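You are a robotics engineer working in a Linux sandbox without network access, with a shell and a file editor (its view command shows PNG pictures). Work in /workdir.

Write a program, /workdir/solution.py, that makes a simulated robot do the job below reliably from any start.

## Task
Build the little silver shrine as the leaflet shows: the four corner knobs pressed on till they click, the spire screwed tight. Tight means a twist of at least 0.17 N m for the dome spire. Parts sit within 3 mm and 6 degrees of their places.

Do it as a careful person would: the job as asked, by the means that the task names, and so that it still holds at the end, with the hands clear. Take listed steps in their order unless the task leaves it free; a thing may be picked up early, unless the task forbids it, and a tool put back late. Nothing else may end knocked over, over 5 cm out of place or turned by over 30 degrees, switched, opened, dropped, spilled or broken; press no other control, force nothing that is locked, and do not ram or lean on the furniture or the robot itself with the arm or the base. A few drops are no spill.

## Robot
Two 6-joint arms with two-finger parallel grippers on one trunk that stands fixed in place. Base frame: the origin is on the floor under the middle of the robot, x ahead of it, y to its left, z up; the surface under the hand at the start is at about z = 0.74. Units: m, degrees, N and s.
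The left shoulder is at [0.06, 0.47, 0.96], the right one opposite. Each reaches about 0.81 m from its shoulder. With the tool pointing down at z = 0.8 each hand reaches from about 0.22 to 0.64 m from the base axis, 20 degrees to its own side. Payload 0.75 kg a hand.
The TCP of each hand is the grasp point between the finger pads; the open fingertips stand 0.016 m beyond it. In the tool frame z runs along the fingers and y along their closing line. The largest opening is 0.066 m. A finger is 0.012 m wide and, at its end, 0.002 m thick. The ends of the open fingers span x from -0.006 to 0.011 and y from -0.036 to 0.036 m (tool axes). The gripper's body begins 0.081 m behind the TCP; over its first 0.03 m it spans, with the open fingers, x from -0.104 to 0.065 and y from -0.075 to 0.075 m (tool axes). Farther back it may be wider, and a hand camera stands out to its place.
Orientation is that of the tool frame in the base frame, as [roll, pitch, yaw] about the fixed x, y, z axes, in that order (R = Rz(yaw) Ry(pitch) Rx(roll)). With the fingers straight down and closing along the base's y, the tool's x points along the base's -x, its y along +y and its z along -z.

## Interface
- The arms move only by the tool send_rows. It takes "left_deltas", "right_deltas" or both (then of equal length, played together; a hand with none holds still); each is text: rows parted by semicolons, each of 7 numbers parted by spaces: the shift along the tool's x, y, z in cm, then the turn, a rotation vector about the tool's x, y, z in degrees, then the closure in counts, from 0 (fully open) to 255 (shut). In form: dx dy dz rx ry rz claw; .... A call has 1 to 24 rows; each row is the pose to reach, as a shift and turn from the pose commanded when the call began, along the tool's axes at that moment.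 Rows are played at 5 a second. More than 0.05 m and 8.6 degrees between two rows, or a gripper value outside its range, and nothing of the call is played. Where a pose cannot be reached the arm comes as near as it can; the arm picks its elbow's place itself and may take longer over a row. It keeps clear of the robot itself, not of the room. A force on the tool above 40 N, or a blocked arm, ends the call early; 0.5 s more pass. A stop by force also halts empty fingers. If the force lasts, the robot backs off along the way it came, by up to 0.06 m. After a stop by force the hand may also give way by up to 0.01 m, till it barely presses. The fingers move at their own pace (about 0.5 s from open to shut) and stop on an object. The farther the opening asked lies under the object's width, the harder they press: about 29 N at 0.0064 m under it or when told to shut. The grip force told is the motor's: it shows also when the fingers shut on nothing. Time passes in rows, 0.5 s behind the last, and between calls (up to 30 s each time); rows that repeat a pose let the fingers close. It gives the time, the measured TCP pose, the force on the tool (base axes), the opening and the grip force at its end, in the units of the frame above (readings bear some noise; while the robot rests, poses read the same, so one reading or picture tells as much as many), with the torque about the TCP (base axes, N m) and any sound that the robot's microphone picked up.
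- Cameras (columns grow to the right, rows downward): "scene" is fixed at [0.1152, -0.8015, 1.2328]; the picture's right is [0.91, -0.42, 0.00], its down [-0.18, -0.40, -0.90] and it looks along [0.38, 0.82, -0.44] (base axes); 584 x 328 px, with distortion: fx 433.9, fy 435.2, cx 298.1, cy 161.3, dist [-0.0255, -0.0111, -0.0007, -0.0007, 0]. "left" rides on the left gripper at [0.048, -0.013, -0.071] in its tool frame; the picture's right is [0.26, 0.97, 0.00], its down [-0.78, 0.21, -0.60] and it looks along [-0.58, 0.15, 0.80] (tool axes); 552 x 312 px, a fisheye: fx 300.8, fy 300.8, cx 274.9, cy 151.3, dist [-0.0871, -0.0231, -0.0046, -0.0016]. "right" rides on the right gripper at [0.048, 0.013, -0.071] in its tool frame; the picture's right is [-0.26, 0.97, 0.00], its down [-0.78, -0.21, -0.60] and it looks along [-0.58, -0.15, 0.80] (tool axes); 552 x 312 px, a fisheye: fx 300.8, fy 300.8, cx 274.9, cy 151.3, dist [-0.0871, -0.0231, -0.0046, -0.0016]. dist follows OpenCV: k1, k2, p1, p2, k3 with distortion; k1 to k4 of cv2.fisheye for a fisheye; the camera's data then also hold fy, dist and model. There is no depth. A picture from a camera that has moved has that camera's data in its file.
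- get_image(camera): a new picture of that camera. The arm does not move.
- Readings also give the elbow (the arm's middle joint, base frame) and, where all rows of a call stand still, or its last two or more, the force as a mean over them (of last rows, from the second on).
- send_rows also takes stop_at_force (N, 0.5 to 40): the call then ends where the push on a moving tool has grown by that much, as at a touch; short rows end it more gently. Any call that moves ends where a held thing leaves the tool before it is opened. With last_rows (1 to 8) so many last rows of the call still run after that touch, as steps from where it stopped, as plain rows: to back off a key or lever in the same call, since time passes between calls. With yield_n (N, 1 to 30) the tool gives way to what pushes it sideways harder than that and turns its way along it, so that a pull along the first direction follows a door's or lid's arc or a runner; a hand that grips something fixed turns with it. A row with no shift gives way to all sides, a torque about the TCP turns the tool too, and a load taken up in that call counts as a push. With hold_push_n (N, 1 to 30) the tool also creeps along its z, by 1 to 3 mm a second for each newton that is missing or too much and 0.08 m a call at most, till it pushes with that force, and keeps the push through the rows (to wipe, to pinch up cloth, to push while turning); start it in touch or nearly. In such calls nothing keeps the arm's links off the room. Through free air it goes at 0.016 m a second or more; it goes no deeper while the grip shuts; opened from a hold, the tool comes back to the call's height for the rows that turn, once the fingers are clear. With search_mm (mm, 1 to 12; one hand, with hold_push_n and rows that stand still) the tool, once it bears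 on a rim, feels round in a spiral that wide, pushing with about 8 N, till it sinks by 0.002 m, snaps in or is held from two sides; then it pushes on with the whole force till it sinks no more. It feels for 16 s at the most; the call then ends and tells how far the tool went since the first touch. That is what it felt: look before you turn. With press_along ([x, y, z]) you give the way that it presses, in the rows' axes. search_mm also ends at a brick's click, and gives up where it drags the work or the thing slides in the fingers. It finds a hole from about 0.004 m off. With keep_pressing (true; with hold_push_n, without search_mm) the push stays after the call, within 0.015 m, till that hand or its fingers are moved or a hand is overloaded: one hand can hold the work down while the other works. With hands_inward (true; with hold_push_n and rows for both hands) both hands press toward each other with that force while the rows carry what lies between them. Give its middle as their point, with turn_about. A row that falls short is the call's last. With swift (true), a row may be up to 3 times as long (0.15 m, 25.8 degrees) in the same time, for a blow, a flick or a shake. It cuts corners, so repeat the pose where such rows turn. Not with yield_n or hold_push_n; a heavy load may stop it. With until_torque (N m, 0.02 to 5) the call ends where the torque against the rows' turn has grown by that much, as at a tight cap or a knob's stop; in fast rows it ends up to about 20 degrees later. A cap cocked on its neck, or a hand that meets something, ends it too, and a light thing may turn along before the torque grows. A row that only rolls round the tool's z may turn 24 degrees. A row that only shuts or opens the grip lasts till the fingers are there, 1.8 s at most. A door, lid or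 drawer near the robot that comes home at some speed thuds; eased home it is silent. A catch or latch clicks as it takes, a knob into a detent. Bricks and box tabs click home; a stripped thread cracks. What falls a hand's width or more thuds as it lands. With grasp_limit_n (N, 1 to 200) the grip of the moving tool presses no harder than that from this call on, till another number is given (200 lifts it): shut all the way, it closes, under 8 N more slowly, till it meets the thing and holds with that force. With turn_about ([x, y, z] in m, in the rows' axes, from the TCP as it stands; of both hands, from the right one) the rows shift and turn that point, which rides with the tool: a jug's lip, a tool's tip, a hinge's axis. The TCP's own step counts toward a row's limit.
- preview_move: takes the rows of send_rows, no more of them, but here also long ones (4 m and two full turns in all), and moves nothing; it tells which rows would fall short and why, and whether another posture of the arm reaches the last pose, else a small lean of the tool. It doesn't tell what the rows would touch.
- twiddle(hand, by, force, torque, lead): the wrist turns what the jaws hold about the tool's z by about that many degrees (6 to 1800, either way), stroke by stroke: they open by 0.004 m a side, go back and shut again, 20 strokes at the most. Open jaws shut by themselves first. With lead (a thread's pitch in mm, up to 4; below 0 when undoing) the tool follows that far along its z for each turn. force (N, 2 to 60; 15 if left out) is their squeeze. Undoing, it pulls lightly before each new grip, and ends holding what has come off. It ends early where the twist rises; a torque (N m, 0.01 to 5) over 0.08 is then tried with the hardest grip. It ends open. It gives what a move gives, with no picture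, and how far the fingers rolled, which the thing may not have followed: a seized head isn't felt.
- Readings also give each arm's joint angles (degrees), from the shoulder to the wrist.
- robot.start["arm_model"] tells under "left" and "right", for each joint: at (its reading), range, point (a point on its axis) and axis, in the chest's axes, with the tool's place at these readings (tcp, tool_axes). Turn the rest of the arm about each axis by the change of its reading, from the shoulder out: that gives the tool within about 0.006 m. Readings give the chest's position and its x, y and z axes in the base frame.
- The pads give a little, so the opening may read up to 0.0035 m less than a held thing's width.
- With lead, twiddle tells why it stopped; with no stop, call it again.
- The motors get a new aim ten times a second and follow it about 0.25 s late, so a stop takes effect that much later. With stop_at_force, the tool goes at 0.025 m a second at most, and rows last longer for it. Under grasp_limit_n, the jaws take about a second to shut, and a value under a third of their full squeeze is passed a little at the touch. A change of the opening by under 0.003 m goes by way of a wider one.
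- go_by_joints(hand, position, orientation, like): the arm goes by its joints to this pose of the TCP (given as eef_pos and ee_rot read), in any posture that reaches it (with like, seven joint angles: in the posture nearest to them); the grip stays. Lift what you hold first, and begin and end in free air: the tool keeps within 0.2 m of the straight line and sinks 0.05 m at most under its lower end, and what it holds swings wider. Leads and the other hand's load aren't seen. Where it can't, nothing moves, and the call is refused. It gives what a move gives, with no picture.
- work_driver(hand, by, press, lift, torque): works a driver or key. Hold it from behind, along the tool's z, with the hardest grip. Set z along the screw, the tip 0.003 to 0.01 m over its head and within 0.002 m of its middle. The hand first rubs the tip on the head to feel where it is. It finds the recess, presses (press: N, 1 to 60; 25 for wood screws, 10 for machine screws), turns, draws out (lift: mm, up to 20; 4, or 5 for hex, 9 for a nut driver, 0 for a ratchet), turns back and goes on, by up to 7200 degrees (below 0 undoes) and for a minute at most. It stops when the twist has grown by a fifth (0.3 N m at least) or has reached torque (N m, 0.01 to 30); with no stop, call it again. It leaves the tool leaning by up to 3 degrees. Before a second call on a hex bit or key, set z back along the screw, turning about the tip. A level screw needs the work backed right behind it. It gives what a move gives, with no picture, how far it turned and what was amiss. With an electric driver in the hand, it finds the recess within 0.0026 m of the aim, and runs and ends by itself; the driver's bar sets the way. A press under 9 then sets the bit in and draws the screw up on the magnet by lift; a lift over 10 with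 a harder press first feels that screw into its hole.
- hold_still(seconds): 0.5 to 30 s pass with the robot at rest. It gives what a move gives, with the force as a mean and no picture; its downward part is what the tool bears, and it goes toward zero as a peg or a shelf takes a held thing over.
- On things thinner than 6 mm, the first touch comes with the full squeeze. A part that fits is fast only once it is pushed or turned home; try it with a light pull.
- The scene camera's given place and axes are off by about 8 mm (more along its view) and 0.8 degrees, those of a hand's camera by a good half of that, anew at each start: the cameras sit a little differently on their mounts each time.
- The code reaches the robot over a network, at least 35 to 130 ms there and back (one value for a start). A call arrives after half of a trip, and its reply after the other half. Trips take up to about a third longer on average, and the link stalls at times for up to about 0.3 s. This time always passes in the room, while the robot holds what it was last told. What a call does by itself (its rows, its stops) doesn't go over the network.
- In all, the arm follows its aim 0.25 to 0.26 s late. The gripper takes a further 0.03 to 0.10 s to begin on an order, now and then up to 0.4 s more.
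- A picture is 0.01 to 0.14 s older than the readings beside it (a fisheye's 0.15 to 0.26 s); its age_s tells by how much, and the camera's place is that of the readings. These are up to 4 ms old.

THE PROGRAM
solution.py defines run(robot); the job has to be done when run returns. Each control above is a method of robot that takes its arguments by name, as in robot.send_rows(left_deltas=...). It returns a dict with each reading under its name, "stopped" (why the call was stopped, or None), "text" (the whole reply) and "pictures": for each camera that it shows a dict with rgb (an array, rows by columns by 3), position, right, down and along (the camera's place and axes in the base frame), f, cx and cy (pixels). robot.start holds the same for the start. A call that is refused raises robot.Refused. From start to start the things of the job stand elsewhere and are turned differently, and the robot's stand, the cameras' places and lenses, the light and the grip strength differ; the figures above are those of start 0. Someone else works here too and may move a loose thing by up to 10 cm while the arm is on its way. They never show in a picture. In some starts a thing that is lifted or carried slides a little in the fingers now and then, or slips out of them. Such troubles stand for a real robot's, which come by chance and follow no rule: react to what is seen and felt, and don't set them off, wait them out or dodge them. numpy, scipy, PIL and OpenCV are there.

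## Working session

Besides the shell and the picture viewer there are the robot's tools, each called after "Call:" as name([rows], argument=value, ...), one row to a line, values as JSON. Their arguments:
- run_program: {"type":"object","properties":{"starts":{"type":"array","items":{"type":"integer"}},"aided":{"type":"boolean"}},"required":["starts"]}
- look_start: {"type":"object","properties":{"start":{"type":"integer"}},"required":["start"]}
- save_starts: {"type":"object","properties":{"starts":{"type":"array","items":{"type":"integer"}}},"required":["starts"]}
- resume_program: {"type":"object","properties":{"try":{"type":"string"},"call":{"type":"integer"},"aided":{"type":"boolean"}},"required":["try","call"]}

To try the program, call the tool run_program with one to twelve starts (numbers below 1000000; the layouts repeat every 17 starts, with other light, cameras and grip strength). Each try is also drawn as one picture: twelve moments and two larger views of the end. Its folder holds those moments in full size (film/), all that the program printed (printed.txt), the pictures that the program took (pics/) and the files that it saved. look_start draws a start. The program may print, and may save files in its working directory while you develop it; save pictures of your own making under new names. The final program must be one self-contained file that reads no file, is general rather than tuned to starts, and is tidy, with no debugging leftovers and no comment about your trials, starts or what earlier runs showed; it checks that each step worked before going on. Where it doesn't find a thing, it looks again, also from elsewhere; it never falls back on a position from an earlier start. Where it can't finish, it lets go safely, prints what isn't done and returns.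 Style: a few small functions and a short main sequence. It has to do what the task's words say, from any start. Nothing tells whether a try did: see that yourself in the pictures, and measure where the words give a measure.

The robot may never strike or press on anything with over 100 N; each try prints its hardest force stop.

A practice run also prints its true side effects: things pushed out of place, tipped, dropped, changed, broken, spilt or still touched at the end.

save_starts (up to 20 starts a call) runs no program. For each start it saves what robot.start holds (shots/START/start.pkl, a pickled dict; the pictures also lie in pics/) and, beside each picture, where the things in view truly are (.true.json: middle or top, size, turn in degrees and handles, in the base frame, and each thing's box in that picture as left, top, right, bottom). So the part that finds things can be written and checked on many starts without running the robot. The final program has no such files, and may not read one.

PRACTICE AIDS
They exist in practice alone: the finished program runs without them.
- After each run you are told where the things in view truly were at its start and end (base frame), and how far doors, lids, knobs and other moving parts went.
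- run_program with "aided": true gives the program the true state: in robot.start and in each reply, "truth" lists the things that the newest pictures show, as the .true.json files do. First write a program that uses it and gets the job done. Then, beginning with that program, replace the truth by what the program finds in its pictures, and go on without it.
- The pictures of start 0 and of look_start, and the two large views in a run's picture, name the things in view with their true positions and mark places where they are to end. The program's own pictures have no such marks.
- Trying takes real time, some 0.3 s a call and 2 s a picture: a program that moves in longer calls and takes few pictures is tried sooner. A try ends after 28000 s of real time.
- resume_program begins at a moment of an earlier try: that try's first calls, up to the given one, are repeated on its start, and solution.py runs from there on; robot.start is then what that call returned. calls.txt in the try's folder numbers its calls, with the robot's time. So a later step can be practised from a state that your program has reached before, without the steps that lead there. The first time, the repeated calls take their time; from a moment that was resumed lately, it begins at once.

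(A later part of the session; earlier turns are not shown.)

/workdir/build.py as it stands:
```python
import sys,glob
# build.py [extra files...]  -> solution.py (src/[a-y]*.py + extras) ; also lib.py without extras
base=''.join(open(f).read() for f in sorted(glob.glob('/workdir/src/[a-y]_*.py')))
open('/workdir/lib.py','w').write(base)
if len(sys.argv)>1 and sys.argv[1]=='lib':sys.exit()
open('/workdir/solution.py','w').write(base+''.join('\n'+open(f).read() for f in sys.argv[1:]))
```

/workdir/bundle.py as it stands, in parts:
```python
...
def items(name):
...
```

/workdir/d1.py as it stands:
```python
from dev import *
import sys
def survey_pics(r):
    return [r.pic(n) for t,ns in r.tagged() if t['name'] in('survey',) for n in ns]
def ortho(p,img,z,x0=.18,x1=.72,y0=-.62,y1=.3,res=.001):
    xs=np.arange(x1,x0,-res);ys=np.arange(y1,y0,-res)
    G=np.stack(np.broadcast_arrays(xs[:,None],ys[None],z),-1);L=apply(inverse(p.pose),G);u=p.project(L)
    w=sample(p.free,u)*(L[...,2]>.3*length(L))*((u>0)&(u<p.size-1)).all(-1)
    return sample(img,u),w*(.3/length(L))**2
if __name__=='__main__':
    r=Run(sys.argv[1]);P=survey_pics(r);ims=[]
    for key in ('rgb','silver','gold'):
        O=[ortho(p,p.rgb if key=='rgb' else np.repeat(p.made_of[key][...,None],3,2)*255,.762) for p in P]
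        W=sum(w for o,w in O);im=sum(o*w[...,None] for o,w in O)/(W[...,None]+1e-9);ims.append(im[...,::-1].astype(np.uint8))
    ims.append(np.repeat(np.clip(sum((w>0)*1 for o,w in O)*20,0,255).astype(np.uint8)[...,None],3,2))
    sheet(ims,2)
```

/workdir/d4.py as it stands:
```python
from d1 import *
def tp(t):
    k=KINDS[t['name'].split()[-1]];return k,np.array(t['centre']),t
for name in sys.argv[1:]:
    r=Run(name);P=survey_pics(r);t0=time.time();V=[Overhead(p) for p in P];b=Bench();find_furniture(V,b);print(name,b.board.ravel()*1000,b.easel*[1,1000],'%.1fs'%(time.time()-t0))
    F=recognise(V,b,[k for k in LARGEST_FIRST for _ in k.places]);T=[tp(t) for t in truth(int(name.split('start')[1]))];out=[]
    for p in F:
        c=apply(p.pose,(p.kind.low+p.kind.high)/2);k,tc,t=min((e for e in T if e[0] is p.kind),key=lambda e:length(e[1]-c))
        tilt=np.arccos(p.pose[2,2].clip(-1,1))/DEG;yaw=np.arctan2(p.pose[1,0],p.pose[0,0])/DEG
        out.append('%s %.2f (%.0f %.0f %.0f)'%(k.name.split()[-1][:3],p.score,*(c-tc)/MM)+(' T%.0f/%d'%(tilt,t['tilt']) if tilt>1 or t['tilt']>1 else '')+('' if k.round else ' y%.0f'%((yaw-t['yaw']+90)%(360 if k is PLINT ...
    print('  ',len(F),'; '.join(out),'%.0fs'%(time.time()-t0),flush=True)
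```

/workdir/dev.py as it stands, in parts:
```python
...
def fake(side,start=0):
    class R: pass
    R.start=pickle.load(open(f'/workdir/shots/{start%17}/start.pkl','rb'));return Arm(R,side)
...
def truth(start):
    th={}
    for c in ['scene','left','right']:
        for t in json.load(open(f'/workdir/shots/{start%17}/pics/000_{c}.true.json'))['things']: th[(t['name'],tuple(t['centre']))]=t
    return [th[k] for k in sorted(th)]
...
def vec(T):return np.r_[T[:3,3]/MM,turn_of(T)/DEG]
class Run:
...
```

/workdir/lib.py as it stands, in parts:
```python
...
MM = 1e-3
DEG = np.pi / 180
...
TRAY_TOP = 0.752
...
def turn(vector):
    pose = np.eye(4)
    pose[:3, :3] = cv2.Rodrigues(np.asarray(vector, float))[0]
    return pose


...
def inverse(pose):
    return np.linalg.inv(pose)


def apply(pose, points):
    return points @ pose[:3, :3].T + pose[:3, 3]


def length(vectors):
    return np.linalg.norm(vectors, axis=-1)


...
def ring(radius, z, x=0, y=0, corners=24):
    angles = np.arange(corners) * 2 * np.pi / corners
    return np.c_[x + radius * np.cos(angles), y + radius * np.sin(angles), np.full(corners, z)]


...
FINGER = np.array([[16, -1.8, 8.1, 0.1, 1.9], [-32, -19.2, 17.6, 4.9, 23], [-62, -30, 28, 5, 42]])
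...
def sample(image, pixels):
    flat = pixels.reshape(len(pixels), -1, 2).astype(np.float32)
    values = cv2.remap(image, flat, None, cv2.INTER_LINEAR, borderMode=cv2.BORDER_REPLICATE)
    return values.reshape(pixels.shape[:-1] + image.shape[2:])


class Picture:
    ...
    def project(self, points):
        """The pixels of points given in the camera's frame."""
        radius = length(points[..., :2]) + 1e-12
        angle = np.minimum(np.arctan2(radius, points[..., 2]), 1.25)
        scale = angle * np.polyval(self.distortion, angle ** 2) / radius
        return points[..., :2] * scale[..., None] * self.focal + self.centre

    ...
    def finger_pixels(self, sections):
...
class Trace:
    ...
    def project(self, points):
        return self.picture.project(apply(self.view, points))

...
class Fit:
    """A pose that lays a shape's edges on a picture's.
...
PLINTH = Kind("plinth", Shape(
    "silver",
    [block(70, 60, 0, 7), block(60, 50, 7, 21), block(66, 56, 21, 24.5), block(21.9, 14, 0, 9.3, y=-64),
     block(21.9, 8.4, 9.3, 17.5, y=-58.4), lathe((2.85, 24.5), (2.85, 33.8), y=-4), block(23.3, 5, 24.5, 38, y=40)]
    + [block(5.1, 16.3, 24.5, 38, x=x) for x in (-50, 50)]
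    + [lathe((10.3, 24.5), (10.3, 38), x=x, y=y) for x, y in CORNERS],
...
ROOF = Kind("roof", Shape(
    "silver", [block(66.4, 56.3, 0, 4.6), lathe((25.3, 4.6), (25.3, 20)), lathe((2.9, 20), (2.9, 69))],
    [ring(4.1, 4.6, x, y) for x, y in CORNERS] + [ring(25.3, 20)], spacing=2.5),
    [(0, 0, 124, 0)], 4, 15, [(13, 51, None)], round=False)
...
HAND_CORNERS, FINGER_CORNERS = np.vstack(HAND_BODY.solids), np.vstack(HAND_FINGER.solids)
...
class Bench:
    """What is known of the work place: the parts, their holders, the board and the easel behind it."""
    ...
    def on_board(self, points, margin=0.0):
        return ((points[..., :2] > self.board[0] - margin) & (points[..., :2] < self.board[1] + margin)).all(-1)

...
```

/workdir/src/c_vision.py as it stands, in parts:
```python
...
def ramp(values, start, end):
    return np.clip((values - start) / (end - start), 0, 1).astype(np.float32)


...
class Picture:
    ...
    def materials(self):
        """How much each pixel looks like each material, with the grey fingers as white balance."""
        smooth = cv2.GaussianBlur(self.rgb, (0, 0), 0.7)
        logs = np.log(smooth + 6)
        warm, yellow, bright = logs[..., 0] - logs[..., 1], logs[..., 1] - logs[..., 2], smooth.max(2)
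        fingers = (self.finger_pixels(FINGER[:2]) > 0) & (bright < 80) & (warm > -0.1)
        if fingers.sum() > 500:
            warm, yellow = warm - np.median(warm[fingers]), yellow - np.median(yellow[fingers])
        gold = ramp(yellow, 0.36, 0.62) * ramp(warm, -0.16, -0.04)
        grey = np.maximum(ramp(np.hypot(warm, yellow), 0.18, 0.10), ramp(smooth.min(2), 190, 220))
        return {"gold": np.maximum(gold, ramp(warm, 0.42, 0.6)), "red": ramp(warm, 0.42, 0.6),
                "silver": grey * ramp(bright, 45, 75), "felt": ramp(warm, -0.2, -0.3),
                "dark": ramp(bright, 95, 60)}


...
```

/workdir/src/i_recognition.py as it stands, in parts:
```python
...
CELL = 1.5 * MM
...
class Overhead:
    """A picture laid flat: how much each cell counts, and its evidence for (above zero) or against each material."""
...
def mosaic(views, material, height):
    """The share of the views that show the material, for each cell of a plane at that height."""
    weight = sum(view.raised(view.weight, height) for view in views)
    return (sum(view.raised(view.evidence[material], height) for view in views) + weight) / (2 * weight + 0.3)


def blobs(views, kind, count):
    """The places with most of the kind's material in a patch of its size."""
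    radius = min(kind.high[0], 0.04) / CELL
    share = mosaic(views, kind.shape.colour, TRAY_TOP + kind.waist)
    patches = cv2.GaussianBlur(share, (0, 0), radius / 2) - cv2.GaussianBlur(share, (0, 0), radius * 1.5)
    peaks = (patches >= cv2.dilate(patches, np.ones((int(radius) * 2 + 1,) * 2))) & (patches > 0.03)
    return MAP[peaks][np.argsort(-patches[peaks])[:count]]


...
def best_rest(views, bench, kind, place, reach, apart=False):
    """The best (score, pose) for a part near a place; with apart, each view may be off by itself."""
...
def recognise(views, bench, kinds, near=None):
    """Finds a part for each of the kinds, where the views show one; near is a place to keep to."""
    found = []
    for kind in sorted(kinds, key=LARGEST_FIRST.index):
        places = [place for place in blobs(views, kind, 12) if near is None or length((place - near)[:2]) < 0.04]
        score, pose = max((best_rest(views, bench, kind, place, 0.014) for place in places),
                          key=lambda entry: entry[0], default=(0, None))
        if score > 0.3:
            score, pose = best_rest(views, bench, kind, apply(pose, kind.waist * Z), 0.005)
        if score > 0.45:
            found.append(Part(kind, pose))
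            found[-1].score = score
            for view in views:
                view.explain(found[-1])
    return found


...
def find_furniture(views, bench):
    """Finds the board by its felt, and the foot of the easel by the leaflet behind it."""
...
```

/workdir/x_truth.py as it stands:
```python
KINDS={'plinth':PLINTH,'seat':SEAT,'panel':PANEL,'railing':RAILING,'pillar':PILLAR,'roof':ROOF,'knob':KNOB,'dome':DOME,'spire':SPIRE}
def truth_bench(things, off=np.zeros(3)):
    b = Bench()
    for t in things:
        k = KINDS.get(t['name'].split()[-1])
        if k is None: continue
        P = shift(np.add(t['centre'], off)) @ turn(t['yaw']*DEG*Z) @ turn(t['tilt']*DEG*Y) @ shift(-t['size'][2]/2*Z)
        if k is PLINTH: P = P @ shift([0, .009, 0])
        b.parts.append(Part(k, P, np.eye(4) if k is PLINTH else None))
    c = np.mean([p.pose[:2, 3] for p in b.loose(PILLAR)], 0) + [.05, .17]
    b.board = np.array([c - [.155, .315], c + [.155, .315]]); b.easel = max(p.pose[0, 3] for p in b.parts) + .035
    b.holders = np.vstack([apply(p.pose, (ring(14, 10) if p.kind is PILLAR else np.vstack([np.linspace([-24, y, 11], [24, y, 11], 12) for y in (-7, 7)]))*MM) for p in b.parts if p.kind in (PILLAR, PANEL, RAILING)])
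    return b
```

View /workdir/v/a.png

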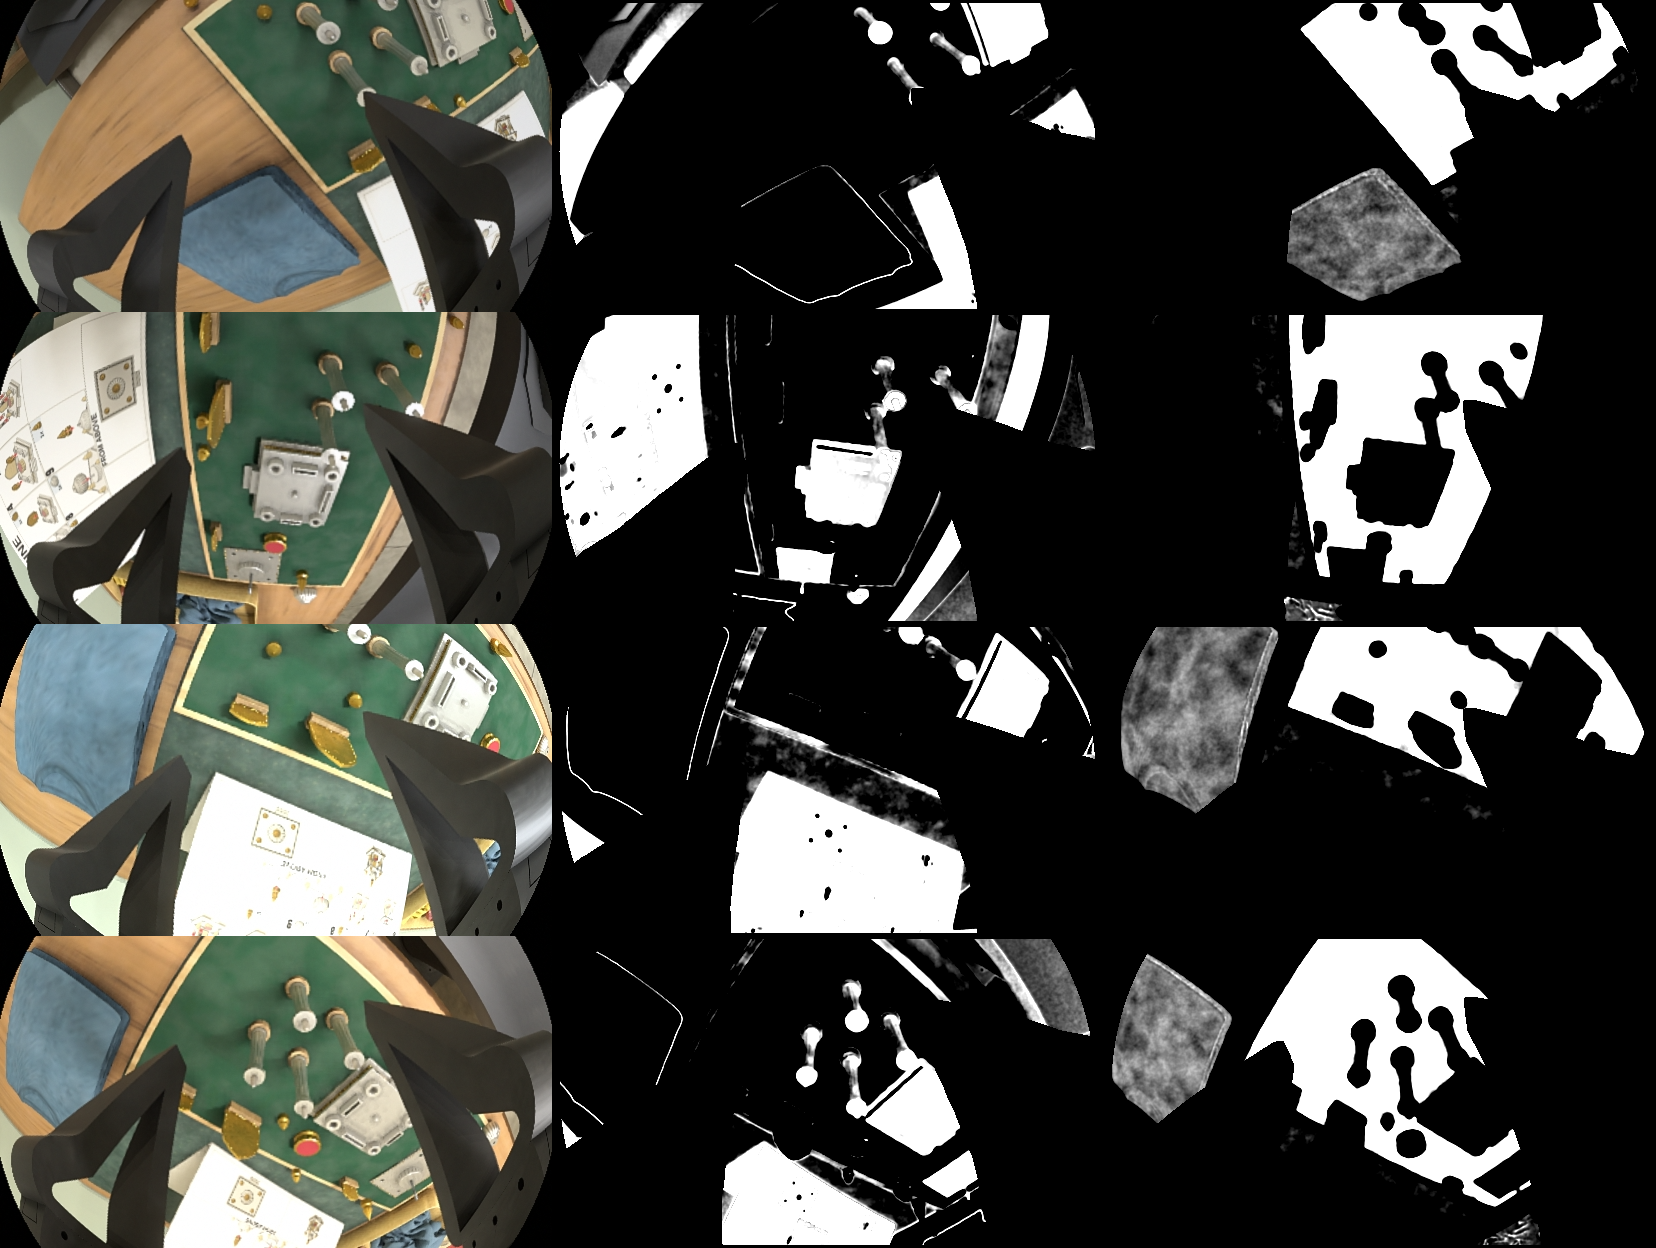

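```bash
cd /workdir; cat > d6.py <<'E'
from d1 import *
exec(open('x_truth.py').read())
import collections
S=collections.defaultdict(list)
for name in sys.argv[1:]:
    r=Run(name);P=survey_pics(r);st=[l for l in r.L if l.get('name')=='checkpoint'][0]['state'];parts=st['parts'];B=st['board']
    for p in P:
        sm=cv2.GaussianBlur(p.rgb,(0,0),.7);lg=np.log(sm+6);w,y,br=lg[...,0]-lg[...,1],lg[...,1]-lg[...,2],sm.max(2);f=(p.finger_pixels(FINGER[:2])>0)&(br<80)&(w>-.1);F=np.dstack([w-np.median(w[f]),y-np.median(y[f]),br]).astype(np.float32)
        def add(key,pts):
            L=apply(inverse(p.pose),pts);u=p.project(L);k=(sample(p.free,u)>.9)&(length(L)<.4);S[key]+=list(sample(F,u)[k])
        for n,T,_ in parts:
            if n=='pillar':add('shaft',apply(T,np.array([[0,0,z] for z in(.035,.045,.055,.065)])))
            if n=='fluted dome' or n=='dome':add('dome',apply(T,ring(22,15)*MM))
            if n=='roof':add('roof',apply(T,ring(45,5)*MM))
        add('mat',np.array([[B[1,0]+.025,y,.742] for y in np.arange(B[0,1]+.05,B[1,1]-.05,.02)]))
        add('wood',np.array([[x,B[0,1]-.06,.74] for x in np.arange(.3,.47,.02)]+[[x,B[1,1]+.08,.74] for x in np.arange(.3,.45,.02)]))
        add('felt',np.array([[x,B[0,1]+.04,.752] for x in np.arange(B[0,0]+.03,B[1,0]-.08,.02)]))
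for k,v in S.items():print(k,len(v),*np.percentile(v,[5,20,50,80,95],axis=0).T)
E
OMP_NUM_THREADS=1 python3 d6.py 009_start{5,7,8,9,10,11,13,16}
```

```text
shaft 706 [-0.14 -0.12 -0.08 -0.04 -0.01] [0.01 0.06 0.09 0.12 0.14] [ 73.02  85.65 100.66 120.1  160.93]
roof 704 [-0.04 -0.02 -0.01  0.    0.01] [-0.13 -0.08 -0.04  0.    0.02] [161.98 191.15 207.81 241.9  254.92]
dome 749 [-0.05 -0.03 -0.01  0.01  0.06] [-0.07 -0.03  0.01  0.04  0.1 ] [109.87 129.07 156.2  183.16 218.63]
mat 233 [-0.2  -0.19 -0.18 -0.16  0.  ] [-0.05 -0.03 -0.01  0.01  0.15] [ 63.52  74.9   91.05 111.55 137.33]
wood 297 [0.08 0.19 0.22 0.23 0.24] [0.04 0.2  0.25 0.27 0.29] [135.39 166.2  196.01 228.14 254.57]
felt 364 [-0.52 -0.5  -0.43 -0.38 -0.35] [0.1  0.12 0.14 0.16 0.18] [ 67.65  76.28  89.92 109.64 125.25]
```

```bash
cd /workdir; python3 - <<'E'
s=open('/workdir/src/c_vision.py').read()
s=s.replace('''        grey = np.maximum(ramp(np.hypot(warm, yellow), 0.18, 0.10), ramp(smooth.min(2), 190, 220))
''','''        tint = warm + 0.5 * yellow
        grey = np.maximum(ramp(tint, -0.19, -0.11) * ramp(tint, 0.24, 0.14), ramp(smooth.min(2), 205, 230))
''').replace(''' "red": ramp(warm, 0.42, 0.6),
                "silver": grey * ramp(bright, 45, 75), "felt": ramp(warm, -0.2, -0.3),
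                "dark": ramp(bright, 95, 60)}''',''' "silver": grey * ramp(bright, 35, 60),
                "felt": ramp(warm, -0.2, -0.3), "dark": ramp(bright, 95, 60)}''')
open('/workdir/src/c_vision.py','w').write(s)
E
export OMP_NUM_THREADS=1; python3 build.py lib; (python3 d4.py 009_start5 009_start7 009_start8 009_start9 > /tmp/o1 2>&1 &  python3 d4.py 009_start10 009_start11 009_start13 009_start16 >/tmp/o2 2>&1; wait); cat /tmp/o1 /tmp/o2 | sed 's/pan .*//'
```

```text
009_start5 [ 259.  -466.5  575.5  169.5] [  0.2  676.27] 3.7s
   16 pli 0.63 (-51 362 0) y-54; roo 0.51 (31 -366 2) T0/7 y-38; pil 0.53 (3 0 -1); pil 0.54 (4 0 -1); pil 0.50 (4 2 -1); pil 0.58 (5 2 -1); dom 0.83 (2 0 0); 
009_start7 [ 307.  -520.5  623.5  115.5] [ -0.09 652.4 ] 5.1s
   15 pli 0.64 (28 385 0) y130; pil 0.65 (2 -4 -1); pil 0.59 (2 -2 -1); pil 0.58 (1 -4 -1); pil 0.50 (3 -2 -1); dom 0.72 (4 -3 0); 
009_start8 [ 254.5 -468.   571.   169.5] [  0.18 653.49] 3.3s
   16 pli 0.72 (62 223 0) y262; roo 0.56 (-57 -196 -1) y4; pil 0.55 (0 0 -1); pil 0.54 (-2 0 -1); pil 0.52 (-1 0 -1); pil 0.57 (-1 0 -1); dom 0.61 (-3 2 0); 
009_start9 [ 260.5 -465.   578.5  169.5] [ -0.06 640.59] 4.5s
   16 pli 0.68 (29 184 0) y79; roo 0.50 (-46 -169 -1) y15; pil 0.58 (8 5 -1); pil 0.58 (6 3 -1); pil 0.60 (6 3 -1); pil 0.61 (8 2 -1); dom 0.71 (2 3 0); 
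009_start10 [ 257.5 -472.5  575.5  166.5] [ -0.03 659.12] 3.6s
   14 pli 0.61 (9 288 0) y153; pil 0.54 (1 -4 -1); pil 0.56 (0 -4 -1); pil 0.50 (2 -3 -1); dom 0.84 (2 -2 0); 
009_start11 [ 254.5 -471.   572.5  169.5] [  0.06 659.87] 3.4s
   16 pli 0.59 (2 -4 0) y90; roo 0.57 (-14 -4 -1) y86; pil 0.54 (-3 -1 -1); pil 0.55 (-3 -1 -1); pil 0.54 (-2 0 -1); pil 0.57 (-2 0 -1); dom 0.62 (59 -400 12); 
009_start13 [ 259.  -466.5  577.   169.5] [  0.05 637.9 ] 2.8s
   16 pli 0.62 (63 246 0) y4; roo 0.50 (-57 -231 -1) y-90; pil 0.58 (6 2 -1); pil 0.56 (6 3 -1); pil 0.55 (6 2 -1); pil 0.52 (7 2 -1); dom 0.68 (-1 1 4) T35/16; 
009_start16 [ 304.  -523.5  619.   112.5] [  0.01 634.7 ] 4.0s
   16 pli 0.58 (19 -23 0) y269; roo 0.62 (-11 -12 -1) y-90; pil 0.62 (-3 -7 -1); pil 0.59 (-3 -5 -1); pil 0.56 (-4 -4 -1); pil 0.62 (-4 -5 -1); dom 0.83 (1 -4 0); 
```

```bash
cd /workdir; python3 - <<'E'
s=open('/workdir/src/i_recognition.py').read()
s=s.replace("radius = min(kind.high[0], 0.04) / CELL","radius = kind.high[0] / CELL")
s=s.replace("share = mosaic(views, kind.shape.colour, TRAY_TOP + kind.waist)\n    patches = cv2.GaussianBlur(share, (0, 0), radius / 2) - cv2.GaussianBlur(share, (0, 0), radius * 1.5)",
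"share = mosaic(views, kind.shape.colour, TRAY_TOP + kind.waist)\n    patches = cv2.GaussianBlur(share, (0, 0), radius * 0.6) - cv2.GaussianBlur(share, (0, 0), radius * 1.2)")
s=s.replace("best_rest(views, bench, kind, place, 0.014)","best_rest(views, bench, kind, place, 0.01 + 0.3 * kind.high[0])")
open('/workdir/src/i_recognition.py','w').write(s)
E
cat > d7.py <<'E'
from d1 import *
for name in sys.argv[1:]:
    r=Run(name);P=survey_pics(r);V=[Overhead(p) for p in P];b=Bench();find_furniture(V,b);print(name)
    for k in(PLINTH,ROOF):
        t0=time.time()
        for pl in blobs(V,k,12):
            s,T=best_rest(V,b,k,pl,.03);print('  ',k.name,pl[:2]*1000,'%.2f'%s,None if T is None else vec(T))
        print(time.time()-t0,[(t['centre'],t['yaw']) for t in truth(int(name.split('start')[1])) if k.name in t['name']])
E
export OMP_NUM_THREADS=1; python3 build.py lib; python3 d7.py 009_start10 009_start16
```

```text
009_start10
   plinth [ 347.5 -189. ] 0.68 [ 340. -189.  752.    0.    0.  105.]
   plinth [361.  96.] 0.69 [359.5  96.  752.    0.    0.  165. ]
   plinth [703.    7.5] 0.43 [721.   10.5 740.    0.    0.   90. ]
   plinth [ 706. -309.] 0.39 [ 728.5 -306.   740.     0.     0.    90. ]
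   plinth [160.  259.5] 0.40 [148. 231. 740.  -0.  -0. -90.]
   plinth [ 698.5 -150. ] 0.32 [ 727. -165.  740.    0.    0.   90.]
   plinth [ 160. -444.] 0.36 [ 148.  -427.5  740.    -0.    -0.   -90. ]
   plinth [ 160.  -133.5] 0.36 [ 155.5 -103.5  740.     0.     0.   -82.5]
16.614990949630737 [([0.349, -0.182, 0.771], 102.0)]
   roof [ 347.5 -187.5] 0.46 [ 346.  -207.   752.     0.     0.     7.5]
   roof [361.   97.5] 0.69 [358.  93. 752.   0.   0. 165.]
   roof [160.  277.5] 0.42 [151.  247.5 740.    0.    0.   90. ]
   roof [ 721. -318.] 0.37 [ 737.5 -321.   740.     0.     0.     0. ]
   roof [715.   13.5] 0.42 [730.   6. 740.   0.   0.   0.]
   roof [ 160.  -448.5] 0.36 [ 151. -423.  740.    0.    0.   90.]
   roof [ 160. -564.] 0.33 [ 149.5 -579.   740.     0.     0.    90. ]
   roof [ 709. -150.] 0.31 [ 733.  -154.5  740.     0.     0.     0. ]
   roof [ 160. -102.] 0.40 [151.  -88.5 740.    0.    0.   90. ]
5.381465673446655 [([0.356, 0.094, 0.787], -17.0)]
009_start16
   plinth [ 403.  -172.5] 0.81 [ 400.  -172.5  752.     0.     0.   135. ]
   plinth [539.5  28.5] 0.69 [542.5  22.5 752.    0.    0.   15. ]
   plinth [ 680.5 -378. ] 0.38 [ 691.  -373.5  752.     0.     0.     0. ]
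   plinth [689.5 -63. ] 0.34 [697.  -70.5 752.   -0.   -0.  -90. ]
   plinth [ 671.5 -226.5] 0.29 [ 667.  -202.5  752.     0.     0.    90. ]
   plinth [214.  241.5] 0.38 [199.  244.5 740.   -0.   -0.  -90. ]
   plinth [ 211. -450.] 0.36 [ 220.  -423.   740.     0.     0.   -82.5]
   plinth [ 215.5 -555. ] 0.34 [ 193. -564.  740.   -0.   -0.  -90.]
   plinth [ 170.5 -175.5] 0.38 [ 199.  -145.5  740.    -0.    -0.   -90. ]
   plinth [211. -42.] 0.24 [ 206.5  -54.   740.    -0.    -0.  -105. ]
   plinth [ 427. -396.] 0.16 [ 425.5 -366.   752.    -0.    -0.  -105. ]
21.158332109451294 [([0.407, -0.162, 0.771], 136.0)]
   roof [ 406.  -172.5] 0.48 [ 413.5 -183.   752.     0.     0.    45. ]
   roof [542.5  28.5] 0.68 [539.5  21.  752.    0.    0.   15. ]
   roof [ 682. -384.] 0.36 [ 675.51 -370.5   746.86    5.5     5.5    89.88]
   roof [190. 210.] 0.45 [199.  235.5 740.    0.    0.   90. ]
   roof [698.5 -58.5] 0.30 [699.51 -55.5  748.09   0.     7.     0.  ]
   roof [ 673.  -220.5] 0.28 [ 664. -231.  752.    0.    0.   90.]
   roof [ 199.  -451.5] 0.33 [ 199.  -448.5  740.     0.     0.    97.5]
   roof [ 212.5 -565.5] 0.35 [ 194.5 -580.5  740.     0.     0.    90. ]
   roof [ 160. -165.] 0.34 [ 190. -135.  740.    0.    0.    0.]
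   roof [196.  -46.5] 0.26 [203.5 -27.  740.    0.    0.   90. ]
   roof [ 431.5 -399. ] 0.18 [ 412.  -391.5  752.     0.     0.    90. ]
9.75553846359253 [([0.541, 0.027, 0.787], 15.0)]
```

```bash
cd /workdir; cat > d8.py <<'E'
from d1 import *
def sightings_of(pictures, guess):
    fits = [(p, Fit(p, PLINTH.shape, guess, [0.02]*3 + [4*DEG]*3, reach=36, spreads=(6, 4, 3, 2, 1.3, 1.1))) for p in pictures]
    return [(p,f) for p,f in fits if f.seen>.6]
for name in sys.argv[1:]:
    r=Run(name)
    for l in r.P.values():
        a=r.arms[l['side']];a.offsets=np.array([0,1.,0,0,0,0])*DEG;a.base_error=np.zeros(3)
    P=[p for p in survey_pics(r) if p.arm.side=='right'];V=[Overhead(p) for p in P];b=Bench();find_furniture(V,b);print(name,b.board.ravel()*1000,b.easel*[1,1000],[(t['centre'],t['yaw']) for t in truth(int(name.split('start')[1])) if 'plinth' in t['name']]);t0=time.time()
    C=[best_rest(V,b,PLINTH,pl,.035,True) for pl in blobs(V,PLINTH,12) if b.on_board(pl)]
    for s,T in sorted(C,key=lambda e:-e[0])[:2]:
        print('  %.2f'%s,vec(T)[[0,1,5]])
        for k in range(4):
            S=sightings_of(P,T@turn(k*np.pi/2*Z));print('      ',k,np.array([f.score for p,f in S]))
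    print('  %.0fs'%(time.time()-t0),flush=True)
E
export OMP_NUM_THREADS=1; (python3 d8.py 009_start5 009_start7 009_start8 009_start9 > /tmp/o1 2>&1 &  python3 d8.py 009_start10 009_start11 009_start13 009_start16 >/tmp/o2 2>&1; wait); cat /tmp/o1 /tmp/o2
```

```text
009_start5 [ 250. -459.  562.  153.] [  0.22 659.32] [([0.391, -0.183, 0.771], 2.0)]
  0.80 [ 382. -174.    0.]
       0 [0.68 0.71 0.78]
       1 [0.39 0.38 0.45]
       2 [0.5  0.58]
       3 [0.41 0.39 0.36]
  0.12 [ 566.5 -408.   180. ]
       0 [0.15 0.23 0.27 0.22]
       1 [0.23 0.28 0.35 0.18]
       2 [0.2  0.31 0.3  0.23]
       3 [0.16 0.35 0.37 0.23]
  17s
009_start7 [ 301.  -502.5  608.5  115.5] [ -0.12 631.8 ] [([0.371, -0.235, 0.771], 12.0)]
  0.70 [ 368.5 -216.     7.5]
       0 [0.59 0.62 0.7  0.72 0.65]
       1 [0.28 0.37 0.4  0.45 0.28]
       2 [0.5  0.51 0.54 0.52 0.6 ]
       3 [0.32 0.27 0.4  0.34 0.4 ]
  9s
009_start8 [ 259.  -463.5  569.5  160.5] [  0.2  651.73] [([0.386, -0.15, 0.771], -90.0)]
  0.84 [ 395.5 -150.   -90. ]
       0 [0.69 0.76 0.75]
       1 [0.46 0.5  0.28]
       2 [0.61 0.63 0.58]
       3 [0.47 0.49 0.19]
  0.66 [458.5  54.  172.5]
       0 [0.42 0.34 0.27 0.43]
       1 [0.4  0.34 0.31 0.35]
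       2 [0.37 0.23 0.39]
       3 [0.4  0.33 0.27 0.29]
  15s
009_start9 [ 242.5  -459.    548.63  153.  ] [ -0.07 604.18] [([0.44, -0.087, 0.771], -169.0)]
  0.83 [ 427. -102. -165.]
       0 [0.55 0.61 0.7  0.67]
       1 [0.29 0.35 0.37 0.3 ]
       2 [0.42 0.46 0.56 0.55]
       3 [0.37 0.37 0.31 0.35]
  0.69 [442.   67.5 180. ]
       0 [0.32 0.27 0.22 0.22]
       1 [0.31 0.23 0.25 0.26]
       2 [0.22 0.18 0.19]
       3 [0.27 0.25 0.19]
  15s
009_start10 [ 260.5 -450.   566.5  184.5] [ -0.06 641.04] [([0.349, -0.182, 0.771], 102.0)]
  0.73 [ 335.5 -172.5  105. ]
       0 [0.68 0.68 0.68 0.73]
       1 [0.55 0.32 0.49 0.4 ]
       2 [0.56 0.56 0.59 0.52]
       3 [0.61 0.4  0.45 0.34]
  0.56 [340.  103.5 172.5]
       0 [0.31 0.38 0.3 ]
       1 [0.33 0.34 0.24]
       2 [0.3  0.35 0.29]
       3 [0.29 0.37 0.27]
  13s
009_start11 [ 259.  -472.5  571.   139.5] [  0.02 633.88] [([0.382, -0.146, 0.771], -173.0)]
  0.79 [ 389.5 -157.5 -172.5]
       0 [0.7  0.72 0.76 0.82 0.73]
       1 [0.41 0.45 0.31]
       2 [0.58 0.61 0.62 0.36]
       3 [0.48 0.38 0.58 0.25]
  0.63 [518.5  79.5 180. ]
       0 [0.47 0.37 0.35 0.33 0.37]
       1 [0.41 0.39 0.32 0.27 0.35]
       2 [0.42 0.38 0.39 0.27 0.37]
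       3 [0.45 0.36 0.32 0.34 0.37]
  15s
009_start13 [ 251.5 -484.5  553.    85.5] [  0.09 621.59] [([0.421, -0.166, 0.771], 86.0)]
  0.82 [ 412.  -187.5   90. ]
       0 [0.65 0.66 0.58 0.71 0.81]
       1 [0.46 0.56 0.43 0.64 0.45]
       2 [0.54 0.35 0.49 0.46 0.59 0.63]
       3 [0.39 0.53 0.36 0.5  0.35]
  0.61 [454.  48. 180.]
       0 [0.31 0.33 0.3  0.28]
       1 [0.37 0.29 0.29 0.28]
       2 [0.34 0.34 0.26 0.28]
       3 [0.28 0.32 0.31 0.28]
  14s
009_start16 [ 316.  -499.5  623.5  141. ] [ -0.05 624.78] [([0.407, -0.162, 0.771], 136.0)]
  0.80 [ 400. -147.  135.]
       0 [0.6  0.62]
       1 [0.4  0.44]
       2 [0.53 0.51]
       3 [0.38 0.3  0.43]
  0.62 [ 542.5   51.  -165. ]
       0 [0.3  0.27 0.2  0.27]
       1 [0.33 0.28 0.19 0.19]
       2 [0.36 0.29 0.21 0.23]
       3 [0.32 0.29 0.2  0.23]
  15s
```

```bash
cd /workdir; cat > k9.py <<'E'
from dev import *
import re
R=pickle.load(open('body.pkl','rb'));A={h:fake(h) for h in('right','left')};print(len(R),sum(r[3] for r in R))
fin=FINGER_CORNERS+.033*Y;C=np.vstack([fin,fin*[1,-1,1],HAND_CORNERS])
rows=[]
for h,q,T,bad,t in R:
    c=apply(T,C);sh=A[h].shoulder;rows.append((bad,c,length(c[:,:2]-sh[:2]),q,T,h))
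for z0 in(.76,.78,.80,.82,.85,.88):
    v=np.array([np.min(np.where(c[:,2]<z0,c[:,0],1)) for b,c,r,q,T,h in rows]);bad=np.array([r[0] for r in rows])
    print(z0,'good min',np.sort(v[~bad])[:6],'bad',np.sort(v[bad]).round(2)[::3])
print()
for b,c,r,q,T,h in sorted(rows,key=lambda e:e[4][2,3]):
    if b:
        k=c[:,2].argmin();print(h[0],'q',(q/DEG).round().astype(int),'tcp',T[:3,3],'z',T[:3,2],'x',T[:3,0],'rmin %.2f'%r.min(),'xmin',c[c[:,0].argmin()])
E
OMP_NUM_THREADS=1 python3 k9.py; cat x_body.py
```

```text
1467 58
0.76 good min [0.21 0.21 0.22 0.24 0.3  0.31] bad [0.19 1.   1.   1.   1.   1.   1.   1.   1.   1.   1.   1.   1.   1.   1.   1.   1.   1.   1.   1.  ]
0.78 good min [0.19 0.19 0.2  0.2  0.2  0.2 ] bad [0.17 0.17 0.18 0.18 0.19 0.19 0.2  0.2  0.21 1.   1.   1.   1.   1.   1.   1.   1.   1.   1.   1.  ]
0.8 good min [0.19 0.19 0.19 0.19 0.2  0.2 ] bad [0.16 0.17 0.17 0.18 0.19 0.19 0.2  0.2  0.21 1.   1.   1.   1.   1.   1.   1.   1.   1.   1.   1.  ]
0.82 good min [0.18 0.18 0.18 0.18 0.18 0.18] bad [0.15 0.15 0.16 0.17 0.17 0.17 0.17 0.17 0.18 0.18 0.18 0.18 0.18 0.19 0.19 0.19 0.2  0.2  0.22 1.  ]
0.85 good min [0.12 0.15 0.16 0.16 0.16 0.16] bad [0.11 0.13 0.14 0.14 0.14 0.14 0.15 0.15 0.16 0.16 0.17 0.17 0.17 0.17 0.18 0.18 0.18 0.19 0.19 1.  ]
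0.88 good min [0.12 0.12 0.13 0.14 0.15 0.15] bad [0.07 0.1  0.12 0.13 0.13 0.14 0.14 0.14 0.14 0.15 0.15 0.15 0.15 0.16 0.16 0.17 0.17 0.17 0.18 1.  ]

l q [ -35    6  155    0   18 -150] tcp [0.22 0.36 0.77] z [ 0.01 -0.01 -1.  ] x [ 0.41 -0.91  0.02] rmin 0.09 xmin [0.14 0.35 0.85]
r q [  5   2 158 -24  30 -31] tcp [ 0.21 -0.5   0.78] z [-0.12 -0.22 -0.97] x [-0.52 -0.82  0.25] rmin 0.07 xmin [ 0.13 -0.47  0.85]
r q [-11   2 159  22  31  28] tcp [ 0.2  -0.46  0.78] z [-0.12  0.22 -0.97] x [-0.5   0.83  0.25] rmin 0.07 xmin [ 0.13 -0.49  0.85]
l q [-12   0 161  38  25  45] tcp [0.22 0.49 0.78] z [ 0.03  0.26 -0.97] x [0.04 0.97 0.26] rmin 0.08 xmin [0.14 0.44 0.85]
r q [ -5  -4 164   0  19  96] tcp [ 0.21 -0.48  0.78] z [ 0.02 -0.   -1.  ] x [0.18 0.98 0.  ] rmin 0.07 xmin [ 0.12 -0.5   0.86]
r q [ 10  10 153 -43  40 -21] tcp [ 0.22 -0.53  0.78] z [-0.16 -0.47 -0.87] x [-0.31 -0.81  0.49] rmin 0.10 xmin [ 0.15 -0.5   0.85]
r q [   1    0  158    0   21 -124] tcp [ 0.23 -0.47  0.78] z [ 0.02  0.   -1.  ] x [ 0.58 -0.81  0.01] rmin 0.10 xmin [ 0.15 -0.4   0.93]
r q [ 19   0 158   0  21 -50] tcp [ 0.23 -0.41  0.78] z [ 0.02  0.01 -1.  ] x [-0.35 -0.94 -0.01] rmin 0.10 xmin [ 0.14 -0.41  0.86]
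r q [ -3  -1 159   0  21 -11] tcp [ 0.23 -0.48  0.78] z [ 0.02 -0.   -1.  ] x [-0.99 -0.14 -0.02] rmin 0.10 xmin [ 0.16 -0.46  0.88]
r q [-22   2 155   0  22 -91] tcp [ 0.24 -0.54  0.78] z [ 0.02 -0.01 -1.  ] x [-0.36 -0.93  0.  ] rmin 0.12 xmin [ 0.15 -0.54  0.86]
r q [ 49  10 142  -7  41 167] tcp [ 0.21 -0.33  0.78] z [-0.09 -0.23 -0.97] x [ 0.37  0.9  -0.24] rmin 0.12 xmin [ 0.13 -0.31  0.85]
r q [ 50   9 146 -18  37 -30] tcp [ 0.22 -0.34  0.78] z [ 0.04 -0.24 -0.97] x [ 0.1  -0.96  0.25] rmin 0.14 xmin [ 0.14 -0.29  0.89]
r q [ 47  30 120  -4  73  -3] tcp [ 0.21 -0.32  0.78] z [-0.42 -0.56 -0.72] x [-0.43 -0.58  0.69] rmin 0.19 xmin [ 0.17 -0.26  0.85]
r q [ -33    5  150    0   25 -148] tcp [ 0.24 -0.59  0.78] z [ 0.01 -0.01 -1.  ] x [ 0.42 -0.91  0.01] rmin 0.12 xmin [ 0.16 -0.59  0.86]
r q [ 50   6 148   0  25   5] tcp [ 0.21 -0.3   0.78] z [ 0.01  0.01 -1.  ] x [-0.71 -0.71 -0.02] rmin 0.16 xmin [ 0.13 -0.27  0.86]
r q [ 54  31 119 -17  73 -12] tcp [ 0.24 -0.32  0.78] z [-0.15 -0.68 -0.72] x [-0.16 -0.7   0.7 ] rmin 0.20 xmin [ 0.17 -0.28  0.85]
r q [  59   12  137    0   30 -120] tcp [ 0.2  -0.23  0.78] z [ 0.01  0.01 -1.  ] x [ 1.   -0.02  0.01] rmin 0.20 xmin [ 0.1  -0.26  0.93]
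r q [ 65  16 132 -22  39 -50] tcp [ 0.22 -0.23  0.78] z [ 0.18 -0.17 -0.97] x [ 0.66 -0.71  0.25] rmin 0.21 xmin [ 0.11 -0.15  0.9 ]
l q [-59  18 126   0  35  19] tcp [0.23 0.19 0.79] z [ 0.01 -0.01 -1.  ] x [-0.21  0.98 -0.02] rmin 0.26 xmin [0.15 0.2  0.87]
r q [  57   21  122   26   37 -103] tcp [ 0.21 -0.15  0.79] z [-0.19  0.18 -0.97] x [ 0.74 -0.63 -0.26] rmin 0.27 xmin [ 0.13 -0.12  0.91]
r q [  70   32   99    0   48 -101] tcp [ 0.21 -0.06  0.79] z [ 0.01  0.02 -1.  ] x [ 0.99 -0.15  0.  ] rmin 0.36 xmin [ 0.1  -0.07  0.94]
r q [73 40 82  0 56 83] tcp [0.21 0.   0.79] z [ 0.01  0.02 -1.  ] x [-0.98  0.18 -0.  ] rmin 0.42 xmin [ 0.14 -0.01  0.89]
r q [ 64  41  88  40  48 -99] tcp [0.2  0.03 0.79] z [-0.35  0.37 -0.86] x [ 0.62 -0.6  -0.5 ] rmin 0.41 xmin [ 0.15 -0.03  0.86]
r q [  70   54   57   16   70 -100] tcp [0.2  0.07 0.79] z [-0.24  0.09 -0.97] x [ 0.93 -0.26 -0.26] rmin 0.48 xmin [0.12 0.07 0.91]
l q [-74  51  60   0  67 -55] tcp [ 0.21 -0.06  0.79] z [ 0.   -0.02 -1.  ] x [-0.95  0.33 -0.01] rmin 0.47 xmin [ 0.14 -0.06  0.89]
r q [ 73  57  49   0  73 -28] tcp [0.23 0.08 0.79] z [ 0.01  0.02 -1.  ] x [ 0.19 -0.98 -0.02] rmin 0.50 xmin [0.15 0.09 0.87]
l q [-53  -5 158  35  48  30] tcp [0.2  0.43 0.82] z [ 0.19  0.45 -0.87] x [0.31 0.81 0.49] rmin 0.07 xmin [0.1  0.38 0.91]
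l q [-49  13 143  26  65  14] tcp [0.21 0.42 0.82] z [-0.07  0.69 -0.72] x [-0.09  0.71  0.7 ] rmin 0.11 xmin [0.13 0.39 0.89]
r q [ 47   7 156 -58  52 160] tcp [ 0.25 -0.46  0.82] z [ 0.35 -0.61 -0.71] x [-0.33  0.63 -0.7 ] rmin 0.10 xmin [ 0.13 -0.31  0.96]
r q [-17   5 144   9  59   9] tcp [ 0.21 -0.49  0.82] z [-0.4   0.27 -0.87] x [-0.73  0.48  0.49] rmin 0.11 xmin [ 0.17 -0.5   0.91]
r q [ 47  -4 157 -48  42 140] tcp [ 0.24 -0.42  0.82] z [ 0.32 -0.38 -0.87] x [-0.53  0.68 -0.5 ] rmin 0.10 xmin [ 0.12 -0.33  1.01]
r q [-13  -8 154 -18  43 -40] tcp [ 0.21 -0.55  0.82] z [-0.18 -0.17 -0.97] x [-0.74 -0.63  0.25] rmin 0.09 xmin [ 0.15 -0.5   0.89]
l q [ -50    6  142   18   58 -161] tcp [0.21 0.38 0.82] z [-0.06  0.48 -0.87] x [ 0.12 -0.87 -0.49] rmin 0.13 xmin [0.13 0.36 0.89]
r q [ -8 -14 158   0  35 -89] tcp [ 0.22 -0.49  0.82] z [ 0.02 -0.   -1.  ] x [-0.15 -0.99 -0.  ] rmin 0.09 xmin [ 0.14 -0.51  0.9 ]
r q [-20 -14 158   0  35 106] tcp [ 0.22 -0.53  0.82] z [ 0.02 -0.01 -1.  ] x [0.59 0.81 0.  ] rmin 0.08 xmin [ 0.13 -0.59  0.97]
r q [ 19 -12 156   0  35 -56] tcp [ 0.23 -0.41  0.82] z [ 0.02  0.01 -1.  ] x [-0.25 -0.97 -0.01] rmin 0.10 xmin [ 0.14 -0.42  0.9 ]
l q [ 57   3 146 -31  52 -30] tcp [0.22 0.57 0.82] z [ 0.19 -0.45 -0.87] x [ 0.32 -0.81  0.49] rmin 0.12 xmin [0.12 0.62 0.91]
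r q [ 31 -10 155   0  35 -46] tcp [ 0.22 -0.38  0.82] z [ 0.02  0.01 -1.  ] x [-0.23 -0.97 -0.01] rmin 0.11 xmin [ 0.14 -0.39  0.9 ]
r q [  13  -16  162  -22   21 -128] tcp [ 0.25 -0.46  0.82] z [ 0.26 -0.08 -0.96] x [ 0.91 -0.32  0.27] rmin 0.06 xmin [ 0.11 -0.43  0.94]
l q [ -76    0  151   51   40 -134] tcp [0.21 0.3  0.82] z [ 0.49  0.12 -0.87] x [-0.83 -0.24 -0.5 ] rmin 0.13 xmin [0.05 0.3  1.01]
r q [ -34  -13  159   -8   18 -162] tcp [ 0.23 -0.6   0.82] z [ 0.2  -0.19 -0.96] x [ 0.69 -0.66  0.28] rmin 0.07 xmin [ 0.11 -0.52  0.94]
r q [ 63  10 135 -28  57 149] tcp [ 0.23 -0.31  0.82] z [ 0.22 -0.44 -0.87] x [-0.36  0.79 -0.49] rmin 0.17 xmin [ 0.13 -0.26  0.91]
r q [ 47  -2 145   0  36 106] tcp [ 0.22 -0.3   0.82] z [ 0.01  0.01 -1.  ] x [-0.51  0.86  0.  ] rmin 0.15 xmin [ 0.14 -0.31  0.9 ]
r q [   5    3  164 -125   37  -14] tcp [ 0.31 -0.55  0.82] z [ 0.55 -0.45 -0.7 ] x [ 0.53 -0.45  0.72] rmin 0.08 xmin [ 0.14 -0.45  0.96]
r q [  30   17  134   52   59 -149] tcp [ 0.21 -0.23  0.82] z [-0.51  0.48 -0.71] x [ 0.54 -0.47 -0.7 ] rmin 0.20 xmin [ 0.17 -0.3   0.89]
r q [ 60   6 134   0  40 104] tcp [ 0.2  -0.22  0.83] z [ 0.01  0.02 -1.  ] x [-0.72  0.69  0.  ] rmin 0.21 xmin [ 0.13 -0.25  0.9 ]
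l q [-77  23 112  24  67  34] tcp [0.2  0.17 0.83] z [ 0.3   0.39 -0.87] x [0.5  0.71 0.49] rmin 0.27 xmin [0.08 0.08 1.01]
r q [ 81  20 119 -38  53 -53] tcp [ 0.21 -0.15  0.83] z [ 0.48 -0.15 -0.87] x [ 0.82 -0.29  0.5 ] rmin 0.28 xmin [ 0.04 -0.12  0.9 ]
r q [  56   16  136  111   29 -144] tcp [ 0.21 -0.1   0.83] z [-0.06  0.71 -0.7 ] x [ 0.07 -0.69 -0.72] rmin 0.22 xmin [ 0.13 -0.13  0.89]
r q [ 69  20 110   0  49 152] tcp [ 0.2  -0.1   0.83] z [ 0.01  0.02 -1.  ] x [-0.11  0.99  0.02] rmin 0.29 xmin [ 0.12 -0.08  0.91]
r q [ 72  34  88  -6  72 159] tcp [ 0.21 -0.07  0.83] z [ 0.03 -0.24 -0.97] x [-0.09  0.97 -0.24] rmin 0.35 xmin [ 0.13 -0.02  0.93]
r q [ 70  29  95   0  55 138] tcp [ 0.21 -0.05  0.83] z [ 0.01  0.02 -1.  ] x [-0.37  0.93  0.01] rmin 0.36 xmin [ 0.13 -0.05  0.91]
r q [ 82  42  75 -26  78 -51] tcp [ 0.21 -0.02  0.83] z [ 0.4  -0.29 -0.87] x [ 0.69 -0.53  0.49] rmin 0.40 xmin [0.07 0.06 0.91]
l q [-68  54  53  -8 101 -16] tcp [0.21 0.02 0.83] z [-0.31  0.38 -0.87] x [-0.54  0.68  0.49] rmin 0.44 xmin [ 0.16 -0.03  0.9 ]
r q [74 44 66  0 69  9] tcp [0.21 0.05 0.83] z [ 0.    0.02 -1.  ] x [-0.42 -0.91 -0.02] rmin 0.47 xmin [0.12 0.05 0.91]
r q [ 81  36  87 -31  34  59] tcp [0.21 0.07 0.83] z [ 0.36  0.37 -0.86] x [-0.61 -0.6  -0.51] rmin 0.41 xmin [ 0.07 -0.01  1.01]
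l q [-37 -32 165  70  34  75] tcp [0.29 0.43 0.9 ] z [ 0.7   0.13 -0.7 ] x [0.68 0.15 0.72] rmin 0.05 xmin [0.09 0.43 1.04]
l q [-16 -32 164 -75  24 -81] tcp [0.26 0.33 0.9 ] z [ 0.48 -0.54 -0.7 ] x [ 0.45 -0.53  0.72] rmin 0.05 xmin [0.11 0.45 1.04]
import pickle
def run(robot):
    out=[];rng=np.random.default_rng(int(robot.start['left_eef_pos'][0]*1e4));b=Bench();b.easel=2
    A,B=Arm(robot,'right'),Arm(robot,'left')
    for a in (B,A):a.follow(a.through([shift([.27,-.42*a.sign,1.06])@pointing_down(0)]),rest=2)
    for a,count in ((A,600),(B,200)):
        n=0
        while n<count:
            c=np.array([rng.uniform(.2,.42),a.sign*rng.uniform(-.62,.12),rng.choice([.765,.78,.82,.9,1.0])])
            T=shift(c)@turn(rng.uniform(-np.pi,np.pi)*Z)@turn((np.pi+rng.choice([0,0,15,-15,30,-30,45,-45])*DEG)*Y)
            if a.room(T)<0 or b.gaps(T,.03,np.zeros((1,3)))[1]<0:continue
            q=a.joints_for(T);mid=a.forward(np.r_[q[0],20*DEG,80*DEG,q[3:]]);n+=1
            o=inverse(a.forward(a.aim));rows=[" ".join(f"{v:.3f}" for v in (*s[:3,3]*100,*turn_of(s)/DEG))+" 120" for s in (o@a.forward((a.aim+a.backward(mid))/2),o@mid,o@a.forward(q))]
            try:t=robot.preview_move(**{a.side+'_deltas':';'.join(rows)})['text']
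            except robot.Refused as e:t='REFUSED '+str(e)
            out.append((a.side,q,t))
    pickle.dump(out,open('body.pkl','wb'))
    for o in out[:3]:print(o[2][:300])
```

```bash
cd /workdir; cat >> k9.py <<'E'
print('=====')
bad=np.array([r[0] for r in rows]);j2=np.array([r[3][2] for r in rows])/DEG;res=[]
for lim in(148,152,156):
 for x0 in np.arange(.10,.24,.01):
  for z0 in np.arange(.72,.9,.01):
    d=np.array([length(np.maximum(c[:,[0,2]]-[x0,z0],0)).min() for b,c,r,q,T,h in rows]);k=j2<lim
    m=np.sort(d[bad&k])[-1];res.append((((d<=m)&~bad&k).sum()+(~k&~bad).sum(),lim,x0,z0,m))
for r in sorted(res)[:6]:print(np.array(r)*[1,1,1000,1000,1000])
E
OMP_NUM_THREADS=1 python3 k9.py | sed -n '/=====/,$p'
```

```text
=====
[ 33.   156.   100.   810.    80.17]
[ 33.   156.   150.   830.    29.41]
[ 34.   156.   110.   820.    67.01]
[ 34.   156.   120.   820.    58.39]
[ 34.   156.   130.   820.    50.25]
[ 35.   156.   100.   770.    97.67]
```

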